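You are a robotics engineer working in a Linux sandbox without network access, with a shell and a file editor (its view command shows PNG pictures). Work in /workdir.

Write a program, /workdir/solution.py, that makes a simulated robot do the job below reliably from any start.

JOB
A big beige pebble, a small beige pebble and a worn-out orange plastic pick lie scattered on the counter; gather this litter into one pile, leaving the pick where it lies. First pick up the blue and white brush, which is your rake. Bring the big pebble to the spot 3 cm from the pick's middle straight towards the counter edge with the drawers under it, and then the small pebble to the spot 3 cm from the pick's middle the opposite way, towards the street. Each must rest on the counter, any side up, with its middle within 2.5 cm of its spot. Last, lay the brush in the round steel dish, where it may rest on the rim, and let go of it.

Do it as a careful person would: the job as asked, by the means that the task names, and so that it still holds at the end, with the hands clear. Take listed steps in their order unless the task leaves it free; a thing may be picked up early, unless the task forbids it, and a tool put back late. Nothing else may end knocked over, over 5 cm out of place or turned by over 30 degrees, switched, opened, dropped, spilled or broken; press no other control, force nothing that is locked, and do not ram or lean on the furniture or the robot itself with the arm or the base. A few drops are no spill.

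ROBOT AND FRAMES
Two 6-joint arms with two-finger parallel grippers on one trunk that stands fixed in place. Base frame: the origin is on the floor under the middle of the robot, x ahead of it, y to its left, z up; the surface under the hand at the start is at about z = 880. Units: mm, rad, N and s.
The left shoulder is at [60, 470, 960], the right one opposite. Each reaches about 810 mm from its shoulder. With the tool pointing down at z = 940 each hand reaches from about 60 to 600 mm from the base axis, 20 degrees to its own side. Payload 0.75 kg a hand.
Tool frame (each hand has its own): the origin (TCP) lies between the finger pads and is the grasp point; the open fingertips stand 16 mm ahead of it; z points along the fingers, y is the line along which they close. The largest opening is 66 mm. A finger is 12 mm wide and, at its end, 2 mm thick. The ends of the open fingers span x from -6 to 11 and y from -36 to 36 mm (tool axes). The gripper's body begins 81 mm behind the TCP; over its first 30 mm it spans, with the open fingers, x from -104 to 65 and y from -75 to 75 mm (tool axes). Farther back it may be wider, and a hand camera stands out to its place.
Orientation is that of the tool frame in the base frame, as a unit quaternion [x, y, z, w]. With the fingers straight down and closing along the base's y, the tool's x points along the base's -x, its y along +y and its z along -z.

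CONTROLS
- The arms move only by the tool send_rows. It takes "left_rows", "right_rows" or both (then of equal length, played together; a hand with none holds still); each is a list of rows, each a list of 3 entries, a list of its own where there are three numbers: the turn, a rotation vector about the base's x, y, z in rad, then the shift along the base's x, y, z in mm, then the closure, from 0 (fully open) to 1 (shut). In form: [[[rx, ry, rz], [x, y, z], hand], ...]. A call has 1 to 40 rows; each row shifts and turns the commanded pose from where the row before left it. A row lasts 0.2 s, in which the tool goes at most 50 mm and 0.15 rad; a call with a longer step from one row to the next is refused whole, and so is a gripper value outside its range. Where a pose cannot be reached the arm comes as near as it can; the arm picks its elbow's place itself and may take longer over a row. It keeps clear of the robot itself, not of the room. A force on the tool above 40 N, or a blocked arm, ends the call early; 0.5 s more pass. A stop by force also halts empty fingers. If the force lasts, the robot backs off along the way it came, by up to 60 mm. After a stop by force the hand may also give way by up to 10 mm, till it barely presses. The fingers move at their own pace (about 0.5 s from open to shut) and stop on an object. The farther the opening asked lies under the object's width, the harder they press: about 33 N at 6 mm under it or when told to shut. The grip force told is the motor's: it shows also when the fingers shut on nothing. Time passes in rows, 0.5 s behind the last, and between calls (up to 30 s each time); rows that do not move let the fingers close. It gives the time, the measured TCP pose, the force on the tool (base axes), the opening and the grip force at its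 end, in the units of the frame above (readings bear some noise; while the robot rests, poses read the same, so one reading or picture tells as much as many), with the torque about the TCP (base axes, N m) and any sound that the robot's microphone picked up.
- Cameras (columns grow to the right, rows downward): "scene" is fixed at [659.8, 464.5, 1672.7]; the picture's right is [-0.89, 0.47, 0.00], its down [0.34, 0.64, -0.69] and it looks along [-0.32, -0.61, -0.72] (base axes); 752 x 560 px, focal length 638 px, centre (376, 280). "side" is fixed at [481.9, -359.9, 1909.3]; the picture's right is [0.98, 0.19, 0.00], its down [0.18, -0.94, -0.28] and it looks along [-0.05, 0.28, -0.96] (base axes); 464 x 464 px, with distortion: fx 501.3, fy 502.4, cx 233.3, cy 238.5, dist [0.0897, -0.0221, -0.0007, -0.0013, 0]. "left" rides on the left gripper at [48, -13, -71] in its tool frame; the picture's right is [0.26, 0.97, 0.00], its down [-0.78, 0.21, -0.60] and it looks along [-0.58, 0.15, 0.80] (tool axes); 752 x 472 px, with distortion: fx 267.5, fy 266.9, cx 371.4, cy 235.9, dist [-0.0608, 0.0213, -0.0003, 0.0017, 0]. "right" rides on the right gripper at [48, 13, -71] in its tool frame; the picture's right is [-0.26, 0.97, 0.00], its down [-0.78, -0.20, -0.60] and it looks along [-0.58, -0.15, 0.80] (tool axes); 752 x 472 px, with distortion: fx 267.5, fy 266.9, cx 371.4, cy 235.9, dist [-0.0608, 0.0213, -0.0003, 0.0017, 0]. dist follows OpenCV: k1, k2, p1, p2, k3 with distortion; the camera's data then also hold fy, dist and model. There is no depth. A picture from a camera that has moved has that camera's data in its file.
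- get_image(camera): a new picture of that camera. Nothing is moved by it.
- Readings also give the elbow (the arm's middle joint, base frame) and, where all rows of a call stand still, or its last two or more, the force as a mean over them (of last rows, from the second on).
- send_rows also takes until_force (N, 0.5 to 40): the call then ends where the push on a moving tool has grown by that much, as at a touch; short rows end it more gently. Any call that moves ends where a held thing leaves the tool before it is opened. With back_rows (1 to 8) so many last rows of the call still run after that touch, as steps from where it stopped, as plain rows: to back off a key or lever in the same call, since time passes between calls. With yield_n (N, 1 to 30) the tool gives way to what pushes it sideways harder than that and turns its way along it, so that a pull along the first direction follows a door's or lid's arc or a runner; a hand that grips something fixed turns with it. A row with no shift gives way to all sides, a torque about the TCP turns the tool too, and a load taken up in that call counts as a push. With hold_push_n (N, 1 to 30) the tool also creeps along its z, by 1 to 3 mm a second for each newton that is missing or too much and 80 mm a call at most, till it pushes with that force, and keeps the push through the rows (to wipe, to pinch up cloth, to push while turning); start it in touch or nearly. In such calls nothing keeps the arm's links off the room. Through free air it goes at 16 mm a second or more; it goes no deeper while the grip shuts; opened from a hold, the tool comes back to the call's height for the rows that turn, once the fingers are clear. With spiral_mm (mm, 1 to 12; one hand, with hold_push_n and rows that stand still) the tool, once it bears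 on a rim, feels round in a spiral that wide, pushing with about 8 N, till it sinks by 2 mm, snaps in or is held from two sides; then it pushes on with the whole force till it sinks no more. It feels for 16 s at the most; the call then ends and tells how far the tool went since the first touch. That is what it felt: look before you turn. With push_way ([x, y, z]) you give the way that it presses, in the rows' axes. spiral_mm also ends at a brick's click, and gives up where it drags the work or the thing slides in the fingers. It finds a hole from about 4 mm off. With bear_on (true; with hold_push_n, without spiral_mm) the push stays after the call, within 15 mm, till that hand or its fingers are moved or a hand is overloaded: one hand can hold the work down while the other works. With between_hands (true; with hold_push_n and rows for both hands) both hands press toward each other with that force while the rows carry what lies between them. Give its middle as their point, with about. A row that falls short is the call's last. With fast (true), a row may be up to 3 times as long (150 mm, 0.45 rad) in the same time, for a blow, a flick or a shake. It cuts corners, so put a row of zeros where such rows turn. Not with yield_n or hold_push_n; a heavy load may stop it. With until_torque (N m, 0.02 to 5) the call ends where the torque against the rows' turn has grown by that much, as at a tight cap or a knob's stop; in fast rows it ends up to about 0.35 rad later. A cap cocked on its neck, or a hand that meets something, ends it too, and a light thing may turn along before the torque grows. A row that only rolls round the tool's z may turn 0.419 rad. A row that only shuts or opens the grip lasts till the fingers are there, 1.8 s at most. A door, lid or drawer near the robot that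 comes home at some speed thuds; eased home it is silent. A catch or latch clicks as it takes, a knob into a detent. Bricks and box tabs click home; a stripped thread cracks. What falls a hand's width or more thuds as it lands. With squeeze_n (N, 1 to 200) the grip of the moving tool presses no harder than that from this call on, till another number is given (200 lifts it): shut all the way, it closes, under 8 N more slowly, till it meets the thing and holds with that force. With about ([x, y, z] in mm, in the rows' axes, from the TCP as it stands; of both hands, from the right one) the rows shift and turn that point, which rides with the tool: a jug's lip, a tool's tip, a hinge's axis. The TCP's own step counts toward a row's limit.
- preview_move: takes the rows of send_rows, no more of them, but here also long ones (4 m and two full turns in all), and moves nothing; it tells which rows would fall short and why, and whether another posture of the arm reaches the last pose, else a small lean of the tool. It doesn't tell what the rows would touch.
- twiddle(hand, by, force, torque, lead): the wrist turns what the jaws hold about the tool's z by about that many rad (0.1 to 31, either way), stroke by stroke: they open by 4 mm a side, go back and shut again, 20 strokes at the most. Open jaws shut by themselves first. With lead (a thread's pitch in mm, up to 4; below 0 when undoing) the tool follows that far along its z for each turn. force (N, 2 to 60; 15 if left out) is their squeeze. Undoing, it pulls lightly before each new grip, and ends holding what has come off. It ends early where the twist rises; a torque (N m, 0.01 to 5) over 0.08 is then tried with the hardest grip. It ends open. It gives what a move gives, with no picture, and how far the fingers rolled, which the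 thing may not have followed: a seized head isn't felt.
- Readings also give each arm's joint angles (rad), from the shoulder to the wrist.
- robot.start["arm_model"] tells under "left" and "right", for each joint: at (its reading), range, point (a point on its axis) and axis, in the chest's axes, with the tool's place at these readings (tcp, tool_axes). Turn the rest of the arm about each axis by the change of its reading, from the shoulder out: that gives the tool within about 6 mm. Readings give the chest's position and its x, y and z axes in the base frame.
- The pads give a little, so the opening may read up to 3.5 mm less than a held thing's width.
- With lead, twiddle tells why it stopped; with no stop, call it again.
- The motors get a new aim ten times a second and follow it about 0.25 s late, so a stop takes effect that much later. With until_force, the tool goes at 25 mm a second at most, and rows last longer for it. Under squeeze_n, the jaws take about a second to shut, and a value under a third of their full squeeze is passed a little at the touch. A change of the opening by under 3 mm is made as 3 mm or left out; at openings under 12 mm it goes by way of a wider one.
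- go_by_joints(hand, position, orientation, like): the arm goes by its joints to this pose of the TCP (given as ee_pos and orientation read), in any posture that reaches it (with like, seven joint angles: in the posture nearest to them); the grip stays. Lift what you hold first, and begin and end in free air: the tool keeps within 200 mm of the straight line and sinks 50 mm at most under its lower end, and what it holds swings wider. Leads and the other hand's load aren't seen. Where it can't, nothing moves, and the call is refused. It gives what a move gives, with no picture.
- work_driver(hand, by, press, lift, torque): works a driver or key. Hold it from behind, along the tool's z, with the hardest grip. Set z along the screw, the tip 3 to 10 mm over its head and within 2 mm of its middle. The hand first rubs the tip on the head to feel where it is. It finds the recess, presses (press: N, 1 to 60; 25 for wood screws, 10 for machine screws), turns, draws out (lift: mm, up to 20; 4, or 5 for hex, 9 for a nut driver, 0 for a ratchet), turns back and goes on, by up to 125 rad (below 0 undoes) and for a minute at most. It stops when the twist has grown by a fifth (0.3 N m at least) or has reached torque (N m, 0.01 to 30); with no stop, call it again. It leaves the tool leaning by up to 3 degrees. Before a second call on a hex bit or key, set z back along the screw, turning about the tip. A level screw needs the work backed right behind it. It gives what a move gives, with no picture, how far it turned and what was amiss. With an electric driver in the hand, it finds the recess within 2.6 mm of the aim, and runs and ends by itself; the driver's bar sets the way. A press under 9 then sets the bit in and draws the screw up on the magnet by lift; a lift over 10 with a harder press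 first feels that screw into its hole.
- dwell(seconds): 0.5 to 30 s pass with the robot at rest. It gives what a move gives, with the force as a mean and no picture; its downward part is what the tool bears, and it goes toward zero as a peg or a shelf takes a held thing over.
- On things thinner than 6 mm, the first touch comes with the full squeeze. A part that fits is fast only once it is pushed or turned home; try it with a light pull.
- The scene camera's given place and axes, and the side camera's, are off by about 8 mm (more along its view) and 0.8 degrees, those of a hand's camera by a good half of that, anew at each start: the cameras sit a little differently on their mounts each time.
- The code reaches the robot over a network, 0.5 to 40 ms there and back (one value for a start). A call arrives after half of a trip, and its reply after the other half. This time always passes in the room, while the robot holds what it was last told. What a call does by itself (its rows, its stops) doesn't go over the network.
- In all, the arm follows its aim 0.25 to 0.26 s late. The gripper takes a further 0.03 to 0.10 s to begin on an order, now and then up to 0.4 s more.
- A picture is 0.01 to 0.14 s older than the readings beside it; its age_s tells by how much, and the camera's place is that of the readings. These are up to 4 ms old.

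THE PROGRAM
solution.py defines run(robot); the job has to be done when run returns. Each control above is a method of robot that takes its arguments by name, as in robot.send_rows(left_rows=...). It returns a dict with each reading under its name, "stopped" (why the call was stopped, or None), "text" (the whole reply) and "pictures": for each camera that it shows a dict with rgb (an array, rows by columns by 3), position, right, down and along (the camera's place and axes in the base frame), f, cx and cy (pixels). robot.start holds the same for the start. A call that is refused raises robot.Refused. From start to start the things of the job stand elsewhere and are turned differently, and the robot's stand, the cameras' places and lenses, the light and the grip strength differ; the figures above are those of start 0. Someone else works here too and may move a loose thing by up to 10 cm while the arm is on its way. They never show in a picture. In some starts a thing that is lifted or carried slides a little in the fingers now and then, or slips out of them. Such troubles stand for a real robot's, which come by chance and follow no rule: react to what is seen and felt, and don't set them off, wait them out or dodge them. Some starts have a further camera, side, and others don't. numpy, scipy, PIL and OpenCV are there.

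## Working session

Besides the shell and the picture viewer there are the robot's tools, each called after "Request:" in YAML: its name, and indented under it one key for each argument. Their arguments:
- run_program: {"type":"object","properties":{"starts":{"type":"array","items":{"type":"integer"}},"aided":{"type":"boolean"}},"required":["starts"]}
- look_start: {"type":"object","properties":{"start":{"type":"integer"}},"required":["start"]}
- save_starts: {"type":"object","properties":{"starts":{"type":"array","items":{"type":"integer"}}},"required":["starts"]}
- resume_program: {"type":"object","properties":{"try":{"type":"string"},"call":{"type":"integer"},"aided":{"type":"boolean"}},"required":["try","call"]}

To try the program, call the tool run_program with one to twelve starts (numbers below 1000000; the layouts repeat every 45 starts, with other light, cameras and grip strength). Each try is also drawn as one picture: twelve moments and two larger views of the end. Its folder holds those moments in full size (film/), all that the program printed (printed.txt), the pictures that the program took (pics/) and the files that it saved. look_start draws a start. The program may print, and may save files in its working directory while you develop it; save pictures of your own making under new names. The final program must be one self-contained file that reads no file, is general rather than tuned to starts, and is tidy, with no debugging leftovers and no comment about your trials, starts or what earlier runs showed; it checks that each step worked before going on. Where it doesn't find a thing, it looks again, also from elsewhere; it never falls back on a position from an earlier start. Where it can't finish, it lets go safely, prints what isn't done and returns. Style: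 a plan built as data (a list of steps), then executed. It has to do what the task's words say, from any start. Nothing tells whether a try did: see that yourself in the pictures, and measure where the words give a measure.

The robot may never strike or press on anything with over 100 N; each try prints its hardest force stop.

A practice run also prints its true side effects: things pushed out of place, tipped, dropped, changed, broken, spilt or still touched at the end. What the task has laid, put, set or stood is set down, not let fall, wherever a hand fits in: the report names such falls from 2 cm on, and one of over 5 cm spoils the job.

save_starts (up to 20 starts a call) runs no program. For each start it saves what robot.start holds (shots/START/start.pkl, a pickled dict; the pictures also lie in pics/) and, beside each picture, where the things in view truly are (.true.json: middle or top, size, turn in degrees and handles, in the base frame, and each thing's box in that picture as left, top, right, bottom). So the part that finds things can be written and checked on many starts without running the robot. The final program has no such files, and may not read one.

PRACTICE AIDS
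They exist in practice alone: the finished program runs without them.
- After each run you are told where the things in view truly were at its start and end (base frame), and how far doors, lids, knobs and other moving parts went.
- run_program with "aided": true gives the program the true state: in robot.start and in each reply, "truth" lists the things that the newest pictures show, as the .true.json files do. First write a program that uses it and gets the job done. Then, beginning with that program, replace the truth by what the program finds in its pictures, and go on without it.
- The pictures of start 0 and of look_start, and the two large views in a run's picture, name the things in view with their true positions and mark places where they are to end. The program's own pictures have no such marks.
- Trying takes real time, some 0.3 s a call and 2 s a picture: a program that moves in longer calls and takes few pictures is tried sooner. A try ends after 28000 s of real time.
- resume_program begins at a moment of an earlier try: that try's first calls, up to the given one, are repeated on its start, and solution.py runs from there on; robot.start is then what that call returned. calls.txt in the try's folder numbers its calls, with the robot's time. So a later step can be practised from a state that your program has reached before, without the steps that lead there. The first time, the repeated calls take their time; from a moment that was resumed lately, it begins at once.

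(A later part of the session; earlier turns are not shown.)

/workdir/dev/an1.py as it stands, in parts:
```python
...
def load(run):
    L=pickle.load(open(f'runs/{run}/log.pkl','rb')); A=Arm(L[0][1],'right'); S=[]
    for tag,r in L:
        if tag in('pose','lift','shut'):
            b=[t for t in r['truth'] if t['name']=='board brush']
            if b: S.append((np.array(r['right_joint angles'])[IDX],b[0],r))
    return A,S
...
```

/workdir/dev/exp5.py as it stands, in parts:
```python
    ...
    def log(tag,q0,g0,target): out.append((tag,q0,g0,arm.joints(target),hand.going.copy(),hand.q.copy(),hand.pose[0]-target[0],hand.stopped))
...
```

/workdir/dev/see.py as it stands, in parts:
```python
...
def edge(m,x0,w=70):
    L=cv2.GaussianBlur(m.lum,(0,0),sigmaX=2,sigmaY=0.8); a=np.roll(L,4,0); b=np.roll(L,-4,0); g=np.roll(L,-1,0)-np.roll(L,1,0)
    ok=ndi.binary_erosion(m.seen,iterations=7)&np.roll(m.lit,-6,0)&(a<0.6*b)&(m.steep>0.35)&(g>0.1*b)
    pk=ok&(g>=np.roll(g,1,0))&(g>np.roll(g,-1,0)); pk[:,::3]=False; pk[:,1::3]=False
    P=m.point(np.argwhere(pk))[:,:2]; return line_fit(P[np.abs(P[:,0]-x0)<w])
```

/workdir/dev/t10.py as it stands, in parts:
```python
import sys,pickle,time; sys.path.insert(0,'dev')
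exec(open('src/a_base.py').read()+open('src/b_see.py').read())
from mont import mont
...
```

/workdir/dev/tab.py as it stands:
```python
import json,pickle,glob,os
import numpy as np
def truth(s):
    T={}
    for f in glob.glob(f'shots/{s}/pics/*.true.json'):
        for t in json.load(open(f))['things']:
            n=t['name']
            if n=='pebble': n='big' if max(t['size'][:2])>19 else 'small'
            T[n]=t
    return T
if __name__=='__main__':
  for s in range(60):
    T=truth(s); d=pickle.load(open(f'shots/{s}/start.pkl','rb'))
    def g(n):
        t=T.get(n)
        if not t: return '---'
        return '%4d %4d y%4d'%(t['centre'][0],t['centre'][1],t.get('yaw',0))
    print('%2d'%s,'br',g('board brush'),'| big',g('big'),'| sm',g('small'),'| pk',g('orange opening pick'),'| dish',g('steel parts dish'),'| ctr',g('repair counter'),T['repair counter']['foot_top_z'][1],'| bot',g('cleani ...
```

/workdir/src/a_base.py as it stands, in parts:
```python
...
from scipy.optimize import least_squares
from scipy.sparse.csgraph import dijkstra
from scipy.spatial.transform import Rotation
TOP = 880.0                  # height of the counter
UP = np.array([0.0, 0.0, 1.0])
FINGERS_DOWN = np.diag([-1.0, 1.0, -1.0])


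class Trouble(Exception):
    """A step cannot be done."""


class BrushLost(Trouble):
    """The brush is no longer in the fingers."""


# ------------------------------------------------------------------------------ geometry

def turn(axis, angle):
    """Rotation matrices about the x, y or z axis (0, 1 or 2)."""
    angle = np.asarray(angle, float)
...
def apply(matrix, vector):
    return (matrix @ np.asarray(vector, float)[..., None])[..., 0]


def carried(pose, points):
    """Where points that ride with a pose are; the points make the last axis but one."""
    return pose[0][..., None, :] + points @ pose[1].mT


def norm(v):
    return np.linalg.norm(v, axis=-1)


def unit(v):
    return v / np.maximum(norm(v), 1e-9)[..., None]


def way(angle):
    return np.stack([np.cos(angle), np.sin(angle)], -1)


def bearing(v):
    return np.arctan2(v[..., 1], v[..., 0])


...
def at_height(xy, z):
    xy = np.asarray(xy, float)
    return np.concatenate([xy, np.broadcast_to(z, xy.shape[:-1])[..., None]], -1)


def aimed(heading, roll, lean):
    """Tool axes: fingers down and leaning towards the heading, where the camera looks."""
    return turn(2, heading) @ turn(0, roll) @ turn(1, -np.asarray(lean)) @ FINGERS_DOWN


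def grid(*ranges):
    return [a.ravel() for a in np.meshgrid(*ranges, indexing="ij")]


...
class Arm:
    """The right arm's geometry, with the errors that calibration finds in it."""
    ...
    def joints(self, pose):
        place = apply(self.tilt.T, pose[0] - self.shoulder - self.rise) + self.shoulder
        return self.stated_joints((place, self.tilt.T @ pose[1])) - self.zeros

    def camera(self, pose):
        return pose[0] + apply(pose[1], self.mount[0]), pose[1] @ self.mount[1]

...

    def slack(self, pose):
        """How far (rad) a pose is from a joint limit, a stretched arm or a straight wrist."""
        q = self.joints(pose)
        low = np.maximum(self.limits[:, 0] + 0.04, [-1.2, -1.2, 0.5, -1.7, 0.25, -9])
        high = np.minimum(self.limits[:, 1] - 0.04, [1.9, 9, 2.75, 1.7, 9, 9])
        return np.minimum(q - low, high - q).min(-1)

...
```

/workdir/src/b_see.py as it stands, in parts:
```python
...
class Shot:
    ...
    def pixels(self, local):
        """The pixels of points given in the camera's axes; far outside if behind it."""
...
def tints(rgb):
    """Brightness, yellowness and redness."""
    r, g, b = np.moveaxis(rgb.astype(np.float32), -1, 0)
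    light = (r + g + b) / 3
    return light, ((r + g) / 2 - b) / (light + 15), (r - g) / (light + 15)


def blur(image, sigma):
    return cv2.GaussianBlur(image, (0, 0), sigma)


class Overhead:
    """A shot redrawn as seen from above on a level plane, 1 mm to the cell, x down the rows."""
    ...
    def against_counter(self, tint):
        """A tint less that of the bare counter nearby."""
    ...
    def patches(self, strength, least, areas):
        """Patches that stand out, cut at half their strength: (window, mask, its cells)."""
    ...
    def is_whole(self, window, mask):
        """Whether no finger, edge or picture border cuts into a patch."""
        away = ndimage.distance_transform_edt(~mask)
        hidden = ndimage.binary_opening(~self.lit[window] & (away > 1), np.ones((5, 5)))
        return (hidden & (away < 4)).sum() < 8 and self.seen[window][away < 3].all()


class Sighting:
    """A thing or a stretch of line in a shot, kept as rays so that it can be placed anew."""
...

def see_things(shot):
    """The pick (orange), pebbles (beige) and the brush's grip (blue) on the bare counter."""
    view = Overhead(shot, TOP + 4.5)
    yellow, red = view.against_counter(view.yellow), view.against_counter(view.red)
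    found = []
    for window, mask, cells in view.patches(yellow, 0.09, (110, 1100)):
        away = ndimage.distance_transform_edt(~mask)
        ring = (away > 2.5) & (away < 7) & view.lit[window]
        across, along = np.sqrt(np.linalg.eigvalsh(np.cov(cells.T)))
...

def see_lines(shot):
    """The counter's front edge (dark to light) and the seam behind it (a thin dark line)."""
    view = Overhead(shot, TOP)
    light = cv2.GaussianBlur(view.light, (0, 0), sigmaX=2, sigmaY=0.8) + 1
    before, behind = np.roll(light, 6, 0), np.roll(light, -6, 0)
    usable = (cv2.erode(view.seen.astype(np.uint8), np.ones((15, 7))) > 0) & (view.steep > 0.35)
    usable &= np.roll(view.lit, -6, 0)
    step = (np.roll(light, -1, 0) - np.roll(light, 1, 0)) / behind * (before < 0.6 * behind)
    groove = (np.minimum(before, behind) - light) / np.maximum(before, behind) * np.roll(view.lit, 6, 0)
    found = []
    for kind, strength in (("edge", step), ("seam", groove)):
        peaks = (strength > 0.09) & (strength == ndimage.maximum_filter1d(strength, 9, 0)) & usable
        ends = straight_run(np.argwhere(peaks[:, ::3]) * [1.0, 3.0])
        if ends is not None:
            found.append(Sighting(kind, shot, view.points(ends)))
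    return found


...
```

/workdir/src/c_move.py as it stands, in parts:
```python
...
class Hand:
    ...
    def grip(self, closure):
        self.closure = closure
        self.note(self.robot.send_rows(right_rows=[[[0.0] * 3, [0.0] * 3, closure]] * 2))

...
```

View /workdir/view/dish.png

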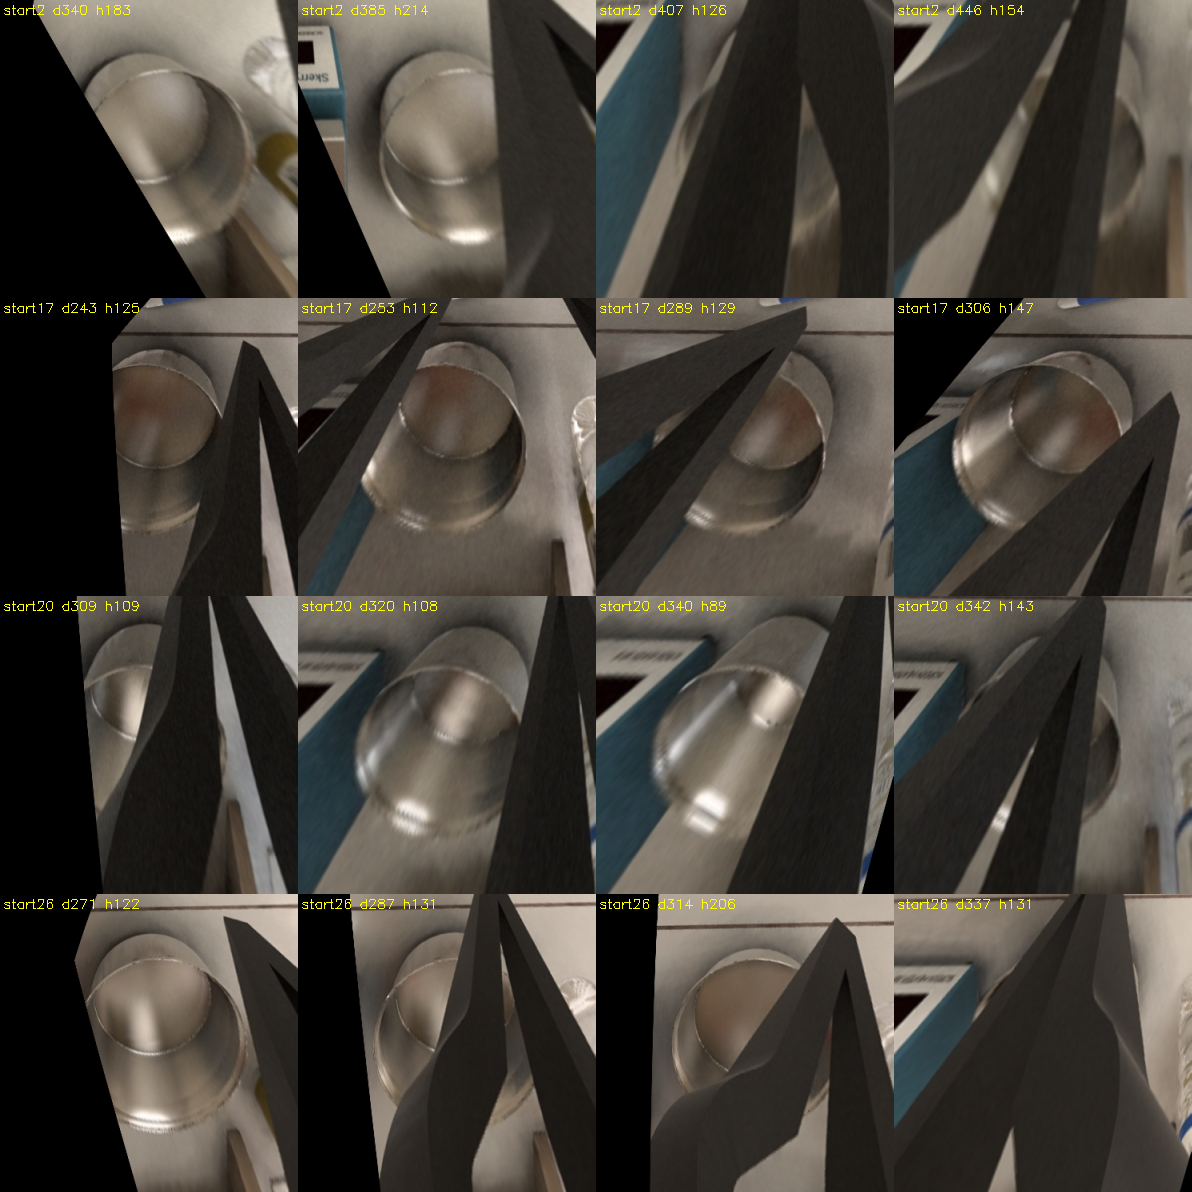

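```bash
cd /workdir && python3 - <<'E'
s=open('src/a_base.py').read()
s=s.replace('''FINGERS_DOWN = np.diag([-1.0, 1.0, -1.0])
''','''FINGERS_DOWN = np.diag([-1.0, 1.0, -1.0])

# The brush's frame: origin under its tail, x towards the head, z along the bristles.
BRUSH_LENGTH = 190.0
BLUE_ENDS = np.array([[24.5, 0.0, 9.3], [96.5, 0.0, 7.6]])   # on top of the blue grip
GRIP_AT = 42.0               # where the fingers take it
RAKE_AT = 172.0              # where the side of its head meets a pebble
PAD = np.array([0.0, 0.0, 11.0])                             # the pads' hold, in the tool frame

DISH_RADIUS, DISH_HEIGHT = 73.0, 42.0
RADIUS = {"big": 10.5, "small": 8.5, "pick": 14.0, "dish": DISH_RADIUS + 2}
HEIGHT = {"big": 12.0, "small": 10.0, "pick": 1.5, "dish": DISH_HEIGHT}
SPOT = {"big": -30.0, "small": 30.0}                         # from the pick, away from the edge
PILE = ("big", "small", "pick")
''')
s=s.replace('''def norm(v):''','''def compose(outer, inner):
    return outer[0] + apply(outer[1], inner[0]), outer[1] @ inner[1]


def inverse(pose):
    return -apply(pose[1].mT, pose[0]), pose[1].mT


def posed(axes, point, place):
    """The pose with these axes that has its own point at a place."""
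    return place - apply(axes, point), axes


def raised(pose, by):
    return pose[0] + by * UP, pose[1]


def one_of(poses, index):
    return poses[0][index], poses[1][index]


def norm(v):''')
s=s.replace('''def aimed(heading, roll, lean):
    """Tool axes: fingers down and leaning towards the heading, where the camera looks."""
    return turn(2, heading) @ turn(0, roll) @ turn(1, -np.asarray(lean)) @ FINGERS_DOWN
''','''def sloped(heading, roll, slope):
    """Axes whose x goes along the heading and down the slope."""
    return turn(2, heading) @ turn(0, roll) @ turn(1, slope)


def aimed(heading, roll, lean):
    """Tool axes: fingers down and leaning towards the heading, where the camera looks."""
    return sloped(heading, roll, -np.asarray(lean)) @ FINGERS_DOWN
''')
s=s.replace('''        return pose[0] + apply(pose[1], self.mount[0]), pose[1] @ self.mount[1]''','''        return compose(pose, self.mount)''')
s=s.replace('''        """How far (rad) a pose is from a joint limit, a stretched arm or a straight wrist."""
        q = self.joints(pose)
''','''        """How far (rad) the joints are from a limit, a stretched arm or a straight wrist."""
''').replace("def slack(self, pose):","def slack(self, q):")
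s=s.replace('''def grid(*ranges):''','''def shortfall(value, wanted):
    """A cost that is 0 where a value is as large as wanted and 1 where it is 0."""
    return np.maximum(1 - value / wanted, 0) ** 2


def grid(*ranges):''')
open('src/a_base.py','w').write(s)

s=open('src/b_see.py').read()
old=s[s.index('def see_things('):s.index('def see_lines(')]
new='''def see_things(shot, height=TOP + 4.5):
    """The pick (orange), pebbles (beige) and the brush's grip (blue) on the bare counter."""
    view = Overhead(shot, height)
    yellow, red = view.against_counter(view.yellow), view.against_counter(view.red)
    found = []
    for kind, strength, least in (("pick", red, 0.2), ("pebble", yellow * (blur(red, 1.5) < 0.21), 0.09)):
        for window, mask, cells in view.patches(strength, least, (110, 1100)):
            away = ndimage.distance_transform_edt(~mask)
            ring = (away > 2.5) & (away < 7) & view.lit[window]
            across, along = np.sqrt(np.linalg.eigvalsh(np.cov(cells.T)))
            if ring.sum() < 100 or along > 2.7 * across:
                continue
            beige, orange = np.median(yellow[window][mask]), np.median(red[window][mask])
            stain = np.percentile(np.abs(yellow[window][ring]), 70)
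            steep, middle = view.steep[tuple(cells[len(cells) // 2])], view.points(cells.mean(0))
            size = len(cells) / (1 + 0.75 * np.sqrt(1 - steep ** 2) / steep)
            whole = view.is_whole(window, mask) and steep > 0.42
            if kind == "pick" and orange > 0.28 and beige > 0.3 and stain < 0.12 and 200 < len(cells) < 520:
                found.append(Sighting(kind, shot, middle, whole=whole))
                found[-1].height = TOP + 1
            if kind == "pebble" and 0.12 < beige < 0.33 and 0.02 < orange and stain < 0.065 and 100 < size < 400:
                found.append(Sighting(kind, shot, middle, size, whole))
    for window, mask, cells in view.patches(-yellow, 0.3, (450, 2200)):
        spread, axes = np.linalg.eigh(np.cov(cells.T))
        along = (cells - cells.mean(0)) @ axes[:, 1]
        if 60 < np.ptp(along) < 95 and spread[0] < 40 and np.median(red[window][mask]) > -0.5:
            found.append(Sighting("brush", shot, view.points(cells.mean(0)), whole=view.is_whole(window, mask)))
            found[-1].height += 2
            found[-1].heading = bearing(axes[:, 1] * np.sign((along ** 3).mean()))
    return found


def see_dish(shot):
    """The middle of the dish, from the circles of its rim and its floor, or None."""
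    x, y = np.mgrid[-80:81, -80:81]
    votes = 0
    for height, radius, weight in ((DISH_HEIGHT, DISH_RADIUS, 1.0), (2.0, DISH_RADIUS - 5, 0.5)):
        view = Overhead(shot, TOP + height)
        slope_x, slope_y = np.gradient(blur(np.log(view.light + 20), 1.2))
        slope = (slope_x + 1j * slope_y) * (cv2.erode(view.seen.astype(np.uint8), np.ones((9, 9))) > 0)
        edges = slope ** 2 / (np.abs(slope) ** 2 + 0.015 ** 2)
        ring = np.exp(-((np.hypot(x, y) - radius) / 2.5) ** 2 - 2j * np.arctan2(y, x))
        votes += weight * fftconvolve(edges, ring / np.abs(ring).sum(), "same").real
    best = np.unravel_index(votes.argmax(), votes.shape)
    return (Overhead.CORNER + best, votes.max())


def see_blue_ends(shot, arm):
    """Rays in the tool frame to the two ends of the held brush's blue grip, or None."""
    pitch, side = np.arange(1.7, 0.3, -0.001), np.arange(-0.4, 0.15, 0.002)
    rays = np.stack(np.broadcast_arrays(-np.cos(pitch)[:, None], side, np.sin(pitch)[:, None]), -1)
    u, v = np.moveaxis(shot.pixels(100 * rays @ arm.mount[1]).astype(np.float32), -1, 0)
    blue = blur(-tints(cv2.remap(shot.rgb, u, v, cv2.INTER_LINEAR))[1], 2)
    labels = ndimage.label(ndimage.binary_opening(blue > 0.3, np.ones((7, 7))))[0]
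    at_pads = labels[np.abs(pitch - np.arctan2(*(PAD - arm.mount[0])[[2, 0]] * [1, -1]) + 0.08) < 0.1]
    if (at_pads > 0).sum() < 2000:
        return None
    mask = labels == np.bincount(at_pads[at_pads > 0]).argmax()
    rows, columns = np.nonzero(mask)
    left, right = np.percentile(columns[rows < rows.min() + 90], [30, 70]).astype(int)
    near = mask[:, left:right + 1].argmax(0).mean()
    far = np.sort((mask * np.arange(len(pitch))[:, None]).max(0))[-7:].mean()
    ends = np.interp([near, far], np.arange(len(pitch)), pitch)
    return np.c_[-np.cos(ends), [0, 0], np.sin(ends)]


'''
s=s.replace(old,new)
open('src/b_see.py','w').write(s)
s=open('src/a_base.py').read().replace("from scipy.sparse","from scipy.signal import fftconvolve\nfrom scipy.sparse")
open('src/a_base.py','w').write(s)
E
cat > src/d_plan.py <<'E'


# ------------------------------------------------------------------------------ planning

class Grip:
    """How the brush sits in the fingers: it may slide along them and tip between the pads."""

    def __init__(self, camera, rays, lean, height):
        """Begin with the brush still on the counter, the pads that high over its underside."""
        self.camera, self.height = camera, height
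        self.span = np.diff(self.crossings(rays, np.array(lean)))[0]
        self.update(rays)

    def crossings(self, rays, lean):
        """How far ahead of the pads the rays meet the top of a brush at this lean to the tool."""
        axes = aimed(0.0, 0.0, lean)
        camera, rays = apply(axes, self.camera - PAD)[..., None, :], rays @ axes.mT
        return camera[..., 0] + rays[..., 0] * (BLUE_ENDS[:, 2] - self.height - camera[..., 2]) / rays[..., 2]

    def update(self, rays):
        leans = np.arctan2(rays[1, 2], -rays[1, 0]) - np.linspace(1.0, 0.1, 200)
        self.lean = np.interp(self.span, np.diff(self.crossings(rays, leans))[:, 0], leans)
        self.at = BLUE_ENDS[:, 0].mean() - self.crossings(rays, self.lean).mean()
        self.pose = posed(aimed(0.0, 0.0, self.lean).T, [self.at, 0.0, self.height], PAD)

    def tool_for(self, brush_pose):
        return compose(brush_pose, inverse(self.pose))


class Planner:
    """Knows where things are and chooses views, ways, grasps and strokes that keep clear of them."""

    # The hand as balls (x, y, z, radius) in the tool frame, the fingertips first.
    HAND = np.array([[2, 14, 6, 11], [2, -14, 6, 11], [0, 24, -30, 18], [0, -24, -30, 18],
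                     [0, 38, -62, 24], [0, -38, -62, 24], [0, 55, -98, 26], [0, -55, -98, 26],
                     [0, 0, -110, 45], [-82, 0, -102, 30], [50, 13, -82, 27], [0, 0, -190, 48]], float)
    BRUSH = np.array([[along, 0, 6, 6] for along in np.linspace(6, BRUSH_LENGTH - 6, 16)])
    WORK_DEPTH = 335.0       # behind this, the counter is crowded with tall things

    def __init__(self, arm):
        self.arm = arm
        self.edge = (220.0, 0.0)
        self.headroom = 110.0    # kept over the counter until the arm is calibrated
        self.places = {}
        self.grip = None

    def depth(self, points):
        """How far points are behind the counter's edge."""
        return points[..., 0] - self.edge[0] - self.edge[1] * points[..., 1]

    def inwards(self):
        return unit(np.array([1.0, -self.edge[1]]))

    def spot(self, name):
        return self.places["pick"] + SPOT[name] * self.inwards()

    # -- keeping clear

    def obstacles(self, but):
        """Rows of (least depth, least y, most depth, most y, rounding, height)."""
        far, back = 2000.0, self.WORK_DEPTH
        lane = self.places["dish"][1] if "dish" in self.places else -far
        rows = [(back, lane + 82, far, far, 0, 230), (back - 35, lane + 160, far, far, 0, 14),
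                (back - 25, -far, far, lane - 82, 0, 98), (back - 45, -far, far, max(lane - 260, -480), 0, 240),
                (back + 190, -far, far, far, 0, far), (-far, -far, far, -650, 0, far)]
        for name in RADIUS:
            if name in self.places and name not in but:
                rows.append((self.depth(self.places[name]), self.places[name][1]) * 2 + (RADIUS[name], HEIGHT[name]))
        return np.array(rows)

    def gaps(self, points, radii, but=()):
        """How far balls are from the nearest obstacle; a gap above one counts double."""
        boxes = self.obstacles(but)
        flat = np.stack([self.depth(points), points[..., 1]], -1)[..., None, :]
        beside = norm(flat - np.clip(flat, boxes[:, :2], boxes[:, 2:4])) - boxes[:, 4] - radii[..., None]
        above = 2 * ((points[..., 2] - radii)[..., None] - TOP - boxes[:, 5])
        return np.maximum(beside, above).min(-1)

    def clearance(self, poses, but=(), working=False):
        """The least gap around the hand and what it holds. At work, brush and fingertips may touch down."""
        balls, low = self.HAND, np.arange(len(self.HAND)) < 2
        if self.grip:
            balls = np.r_[balls, np.c_[carried(self.grip.pose, self.BRUSH[:, :3]), self.BRUSH[:, 3]]]
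            low = np.r_[low, np.ones(len(self.BRUSH), bool)]
        points, radii = carried(poses, balls[:, :3]), balls[:, 3]
        over = 2 * (points[..., 2] - radii - TOP - self.headroom) + np.where(low & working, 100, 0)
        return np.minimum(self.gaps(points, radii, but), over).min(-1)

    def strain(self, poses):
        """The cost of coming near the end of the arm's reach; endless beyond it."""
        slack = self.arm.slack(self.arm.joints(poses))
        return np.where(slack < 0, np.inf, 0.6 * shortfall(slack, 0.15))

    def effort(self, q, poses):
        return np.abs(self.arm.joints(poses) - q) @ [0.5, 0.3, 0.3, 0.15, 0.15, 0.15]

    def overhang(self, poses):
        """Whether the brush would hang beyond the counter's edge."""
        return self.depth(carried(compose(poses, self.grip.pose), np.array([[80.0, 0, 0]]))[..., 0, :]) < 10

    def way_between(self, q, goal):
        """Joint angles, row by row, that lead to the goal in the lowest arch that is clear."""
        part = np.linspace(0, 1, 41)[:, None]
        arch = np.sin(np.pi * part) ** 0.7 * [0, -1.0, 0, 0, 1.0, 0]
        paths = q + part * (goal - q) + np.arange(0, 0.8, 0.05)[:, None, None] * arch
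        paths = np.clip(paths, self.arm.limits[:, 0] + 0.02, self.arm.limits[:, 1] - 0.02)
        gaps = self.clearance(self.arm.pose(paths))
        wanted = np.minimum(np.minimum(gaps[0, 0] + 150 * part, gaps[0, -1] + 150 * (1 - part)) - 4, 30)
        path = paths[np.argmin(np.maximum(wanted[:, 0] - gaps, 0).max(1).round())]
        place, axes = self.arm.pose(path)
        turned = Rotation.from_matrix(axes[1:] @ axes[:-1].mT).magnitude()
        rows = np.r_[0, np.cumsum(np.maximum(norm(np.diff(place, axis=0)) / 28, turned / 0.11) + 1e-6)]
        marks = np.linspace(0, rows[-1], int(rows[-1]) + 2)[1:]
        return np.stack([np.interp(marks, rows, joint) for joint in path.T], -1)

    # -- views

    def in_sight(self, poses, points):
        """Whether points on the counter show clear of the fingers and of the brush's tail."""
        camera = self.arm.camera(poses)
        rays = points - camera[0][..., None, :]
        x, y, z = np.moveaxis(rays @ camera[1], -1, 0)
        free = (np.abs(x) < 1.15 * z) & (y > -0.78 * z) & (y < 0.2 * np.abs(x) - 0.28 * z)
        tail = (x > -0.45 * z) & (x < 0.22 * z) & (self.grip is not None)
        return free & ~tail & (rays[..., 2] < -0.5 * norm(rays))

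    def view_of(self, q, target, also=(), unlike=(), ranges=(170, 220, 290, 370)):
        """A pose from which the camera sees a place well, others too if it can, unlike earlier views."""
        heading, roll, lean, distance, side = grid(np.arange(-3.0, 3.2, 0.25), (-0.25, 0, 0.25),
                                                   (-0.1, 0.1, 0.3, 0.5, 0.7), ranges, (0, 1))
        across = np.array([-0.62, 0.42] if self.grip else [-0.2, 0.1])[side]
        axes = aimed(heading, roll, lean)
        rays = unit(np.c_[across, np.full((len(side), 2), [-0.42, 1.0])]) @ self.arm.mount[1].T
        poses = posed(axes, self.arm.mount[0] + distance[:, None] * rays, at_height(target, TOP))
        steep = -apply(axes, rays)[:, 2]
        cost = (self.strain(poses) + self.effort(q, poses) + distance / 250 + 2.5 * (1 - steep)
                + 20 * shortfall(steep - 0.45, 0.15) + 50 * shortfall(self.clearance(poses), 40))
        if len(also):
            cost -= 0.5 * self.in_sight(poses, at_height(also, TOP)).sum(-1)
        for earlier in unlike:
            cost += 2.5 * np.exp(-(norm(self.arm.joints(poses) - earlier) / 1.2) ** 2)
        if self.grip:
            cost += 0.6 * self.overhang(poses) + (poses[0][:, 2] - TOP) / 200
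        return self.best(poses, cost, "no view of the counter is within reach")

    @staticmethod
    def best(poses, cost, otherwise, most=25):
        if not cost.min() < most:
            raise Trouble(otherwise)
        return one_of(poses, cost.argmin())

    # -- taking and laying the brush

    def grasp(self, middle, heading):
        """The tool pose that takes the brush by its grip, leaning towards the head for reach."""
        lean, askew, roll, at = grid(np.arange(0, 0.61, 0.05), (0, -0.12, 0.12), (0, -0.12, 0.12),
                                     GRIP_AT + np.array([0, -10, 12, 24]))
        pads = middle + (at - BLUE_ENDS[:, 0].mean() + 1)[:, None] * way(heading)
        height = 5.0 * np.cos(lean) + 7.0 * np.sin(lean) + 15 * np.abs(roll)
        poses = posed(aimed(heading + askew, roll, lean), PAD, at_height(pads, TOP + height))
        cost = 3 * (0.6 - lean) + 4 * np.abs(askew) + 8 * np.abs(roll) + np.abs(at - GRIP_AT) / 15
        for height in (0, 60):
            cost += self.strain(raised(poses, height))
            cost += 12 * shortfall(self.clearance(raised(poses, height), working=True), 20)
        return self.best(poses, cost, "the brush lies where it cannot be taken")

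    def resting_place(self, q):
        """The tool pose that lays the brush on a free part of the counter, to take it anew."""
        depth, y, heading = grid((90, 130, 170), np.arange(-400, 100, 40), np.arange(-3.0, 3.2, 0.3))
        brush = posed(sloped(heading, 0.0, 0.01), [80.0, 0, 0], at_height(np.c_[self.edge[0] + depth, y], TOP + 2))
        poses = self.grip.tool_for(brush)
        again = posed(aimed(heading, 0.0, 0.6), PAD, brush[0] + apply(brush[1], [GRIP_AT, 0, 5]))
        cost = (self.effort(q, poses) + 20 * shortfall(self.clearance(poses, working=True), 45)
                + sum(self.strain(raised(pose, height)) for pose in (poses, again) for height in (0, 60)))
        return self.best(poses, cost, "there is no room to lay the brush down")

    def dish_place(self):
        """The tool pose that lays the brush's head in the dish and its handle on the rim."""
        heading, slope, reach = grid(np.arange(-1.6, 2.0, 0.08), (0.29, 0.24, 0.19, 0.14), (56, 50, 44))
        on_rim = BRUSH_LENGTH - (DISH_RADIUS + reach) / np.cos(slope)
        rim = at_height(self.places["dish"] - DISH_RADIUS * way(heading), TOP + DISH_HEIGHT + 1.5)
        poses = self.grip.tool_for(posed(sloped(heading, 0.0, slope), on_rim[:, None] * [1, 0, 0], rim))
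        cost = 8 * (0.29 - slope) + (56 - reach) / 12
        for height in (0, 55):
            cost += self.strain(raised(poses, height))
            cost += 8 * shortfall(self.clearance(raised(poses, height), ["dish"], working=True), 45)
        return self.best(poses, cost, "the dish is out of reach", 15)

    # -- raking

    def rake_poses(self, places, axes):
        """Tool poses that hold the brush with these axes, its head just over the counter at places."""
        corners = np.array([[BRUSH_LENGTH - 4 - RAKE_AT, side, 0.0] for side in (-4, 4)])
        height = TOP + 1.2 - (corners @ axes.mT)[..., 2].min(-1)
        return self.grip.tool_for(posed(axes, [RAKE_AT, 0, 0], at_height(places, height)))

    def stroke(self, name, start, end):
        """The best stroke for a pebble between two places: (cost, brush axes, the head's first and last place)."""
        length, direction = norm(end - start), unit(end - start)
        side, skew, roll, slope = grid((-1, 1), (0, -0.25, 0.25), (0, -0.2, 0.2, -0.4, 0.4), (0.08, 0.14, 0.21))
        axes = sloped(bearing(direction) + side * np.pi / 2 + skew, roll, slope)
        normal = way(bearing(direction) + skew)
        first, last = start - (RADIUS[name] + 16) * normal, end - (RADIUS[name] + 5) * normal
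        part = np.linspace(0, 1, 3 + int(length / 15))
        poses = self.rake_poses(first + part[:, None, None] * (last - first), axes)
        cost = (2.5 * np.abs(roll) + 2.5 * np.abs(skew) + 5 * (slope - 0.08) + 0.4 * self.overhang(poses).mean(0)
                + np.maximum(self.strain(poses), self.strain(raised(poses, 25))).max(0)
                + 15 * shortfall(self.clearance(poses, [name], working=True).min(0), 12))
        track = at_height(start + part[1:, None] * (end - start), TOP + RADIUS[name])
        room = np.minimum(self.gaps(track, np.full(len(track), RADIUS[name]), [name]), self.depth(track) - 10)
        risk = 8 * shortfall(room - 0.1 * length * part[1:], 8).max()
        best = cost.argmin()
        return 1 + length / 150 + risk + cost[best], axes[best], first[best], last[best]

    def next_stroke(self, name):
        """The first stroke of the cheapest chain of strokes that brings a pebble to its spot."""
        start, goal = self.places[name], self.spot(name) + np.sign(SPOT[name]) * 5 * self.inwards()
        goal = goal + self.inwards() * np.clip(22 - self.depth(goal), 0, 6)
        distance, angle = grid((25, 50, 90, 140, 190, 250, 310, 380), np.arange(24) * np.pi / 12)
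        around = np.r_[goal + distance[:, None] * way(bearing(start - goal) + angle), start + 40 * way(angle[:24:2])]
        nodes = np.r_[[start, goal], around[(self.depth(around) > 22) & (self.depth(around) < self.WORK_DEPTH - 40)]]
        lengths = norm(nodes[:, None] - nodes)
        costs = np.where((lengths < 112) & (lengths > 1), 1 + lengths / 150, np.inf)
        strokes = {}
        while True:
            total, onward = dijkstra(costs.T, indices=1, return_predecessors=True)
            if not total[0] < 80:
                raise Trouble(f"no stroke brings the {name} pebble nearer to its spot")
            chain = [(0, onward[0])]
            while chain[-1][1] != 1:
                chain.append((chain[-1][1], onward[chain[-1][1]]))
            if all(step in strokes for step in chain):
                return strokes[chain[0]][1:] + (nodes[onward[0]],)
            for a, b in chain:
                if (a, b) not in strokes:
                    strokes[a, b] = self.stroke(name, nodes[a], nodes[b])
                    costs[a, b] = strokes[a, b][0]
E
cat > dev/t11.py <<'E'
import sys,pickle,time; sys.path.insert(0,'dev')
exec(''.join(open('src/%s.py'%n).read() for n in('a_base','b_see','c_move','d_plan')))
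from tab import truth
np.set_printoptions(suppress=True,precision=0,linewidth=200)
def fake_grip(arm,lean,at=42,h=6):
    pose=posed(aimed(0.,0.,lean).T,[at,0,h],PAD); rays=unit((carried(pose,BLUE_ENDS)-arm.mount[0])*[1,0,1])
    return Grip(arm.mount[0],rays,lean,h)
for s in (map(int,sys.argv[1:]) if len(sys.argv)>1 else range(45)):
    T=truth(s); arm=Arm(pickle.load(open(f'shots/{s}/start.pkl','rb'))); P=Planner(arm); P.headroom=0
    P.edge=(T['repair counter']['centre'][0]-403,0.)
    for k,n in dict(big='big',small='small',pick='orange opening pick',dish='steel parts dish').items(): P.places[k]=np.array(T[n]['centre'][:2],float)
    P.places['pick']+=[2.3,0]
    b=T['board brush']; h=np.radians(b['yaw']); mid=np.array(b['centre'][:2])-35.5*way(h)
    t=time.time(); o='%2d '%s
    try:
        g=P.grasp(mid,h); lean=np.arcsin(g[1][:2,2]@way(h)); o+='lean %.2f clr %.0f '%(lean,P.clearance(g,working=True))
        P.grip=fake_grip(arm,max(lean,0.5) if lean<0.4 else lean)
        for name in('big','small'):
            o+='| '
            for k in range(12):
                if norm(P.places[name]-P.spot(name))<10: break
                axes,first,last,end=P.next_stroke(name); c=P.stroke(name,P.places[name],end)[0]
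                o+='%.0f@%.0f h%.0f r%.0f s%.0f c%.1f; '%(norm(end-P.places[name]),np.degrees(bearing(end-P.places[name])),np.degrees(bearing(axes[:,0])),np.degrees(np.arcsin(axes[2,1])),np.degrees(-np.arcsin(axes[2,0])),c)
                P.places[name]=end
        d=P.dish_place(); B=compose(d,P.grip.pose); o+='| dish h%.0f s%.0f tip %.0f clr %.0f'%(np.degrees(bearing(B[1][:,0])),np.degrees(-np.arcsin(B[1][2,0])),norm((B[0]+190*B[1][:,0])[:2]-P.places['dish']),P.clearance(d,['dish'],True))
    except Trouble as e: o+=' TROUBLE '+str(e)
    print(o,'t%.1f'%(time.time()-t),flush=True)
E
timeout 500 python3 dev/t11.py 0 1 3 6 7 13 20 34 37
```

```text
 0 lean 0.53 clr 16 | 73@-34 h56 r0 s5 c1.7; 106@-78 h12 r0 s5 c1.8; 105@-118 h-28 r0 s5 c1.8; 25@14 h104 r0 s5 c1.2; | 58@-87 h3 r0 s5 c1.9; 99@-101 h-11 r0 s5 c1.7; 80@159 h69 r0 s5 c1.5; 25@-126 h-36 r0 s5 c1.2; | dish h0 s8 tip 44 clr 25 t5.6
 1 lean 0.60 clr 48 | 111@-85 h6 r11 s4 c2.6; 109@-94 h-4 r0 s5 c2.1; 25@50 h140 r0 s5 c1.2; | 112@-100 h-9 r11 s4 c2.2; 50@-164 h106 r0 s5 c1.4; | dish h-18 s17 tip 56 clr 46 t2.3
 3 lean 0.60 clr 46 | 90@2 h92 r0 s5 c1.6; 25@-18 h72 r0 s5 c1.2; | 84@-35 h55 r0 s5 c1.6; 93@-67 h23 r0 s5 c1.6; 50@-90 h-15 r0 s12 c2.8; | dish h0 s8 tip 44 clr 20 t3.8
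 6 lean 0.60 clr 48 | 88@-80 h26 r23 s4 c3.6; 40@-30 h60 r0 s5 c1.3; 96@-87 h18 r0 s5 c2.3; 100@-87 h3 r0 s5 c1.7; 66@-92 h-2 r0 s5 c1.4; 25@-72 h18 r0 s5 c1.2; | 107@-80 h10 r0 s5 c1.7; 50@-102 h-12 r0 s12 c2.0; | dish h-14 s17 tip 56 clr 47 t3.0
 7 lean 0.05 clr 19 | 40@-60 h30 r0 s5 c1.3; 85@-98 h-6 r23 s4 c2.6; 60@-98 h-8 r0 s5 c1.4; 60@-98 h-8 r0 s5 c1.4; 106@-85 h5 r0 s5 c1.7; 93@-128 h-38 r0 s5 c1.8; 25@-23 h-113 r0 s5 c1.2; | 109@-99 h7 r23 s4 c3.4; 60@-99 h-8 r11 s4 c1.9; 110@-99 h-9 r0 s5 c1.7; 100@-84 h6 r0 s5 c1.7; 50@-129 h-39 r0 s5 c1.4; | dish h-5 s17 tip 56 clr 42 t8.9
13 lean 0.60 clr 48 | 108@-34 h56 r0 s5 c1.8; 65@-34 h56 r0 s5 c1.4; 25@-34 h56 r0 s5 c1.2; | 101@-65 h25 r0 s5 c1.9; 98@-67 h23 r0 s5 c1.7; 40@-30 h60 r0 s5 c1.3; 97@-4 h71 r0 s5 c2.3; 27@68 h-8 r0 s5 c1.8; 25@97 h9 r11 s12 c2.4; | dish h-9 s17 tip 56 clr 48 t11.2
20 lean 0.30 clr 24 | 40@-90 h0 r0 s8 c1.6; 87@-174 h96 r0 s5 c1.6; 25@97 h-173 r0 s5 c1.2; 25@97 h-173 r0 s12 c6.8; | 72@-161 h109 r0 s5 c2.4; | dish h-14 s17 tip 56 clr 46 t4.9
34 lean 0.60 clr 48 | 100@-63 h28 r11 s4 c2.5; 87@-136 h118 r-11 s8 c3.1; 25@-45 h45 r0 s5 c1.6; | 96@161 h71 r0 s5 c1.6; 25@161 h71 r0 s5 c1.2; | dish h-5 s14 tip 56 clr 47 t7.1
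37 lean 0.60 clr 41 | 88@-93 h13 r23 s4 c3.2; 66@-99 h5 r0 s5 c2.1; 25@-78 h12 r0 s5 c1.2; | 87@-87 h19 r23 s4 c3.2; 99@-73 h17 r0 s12 c2.3; 25@168 h78 r0 s5 c1.2; | dish h-32 s17 tip 56 clr 46 t8.4
```

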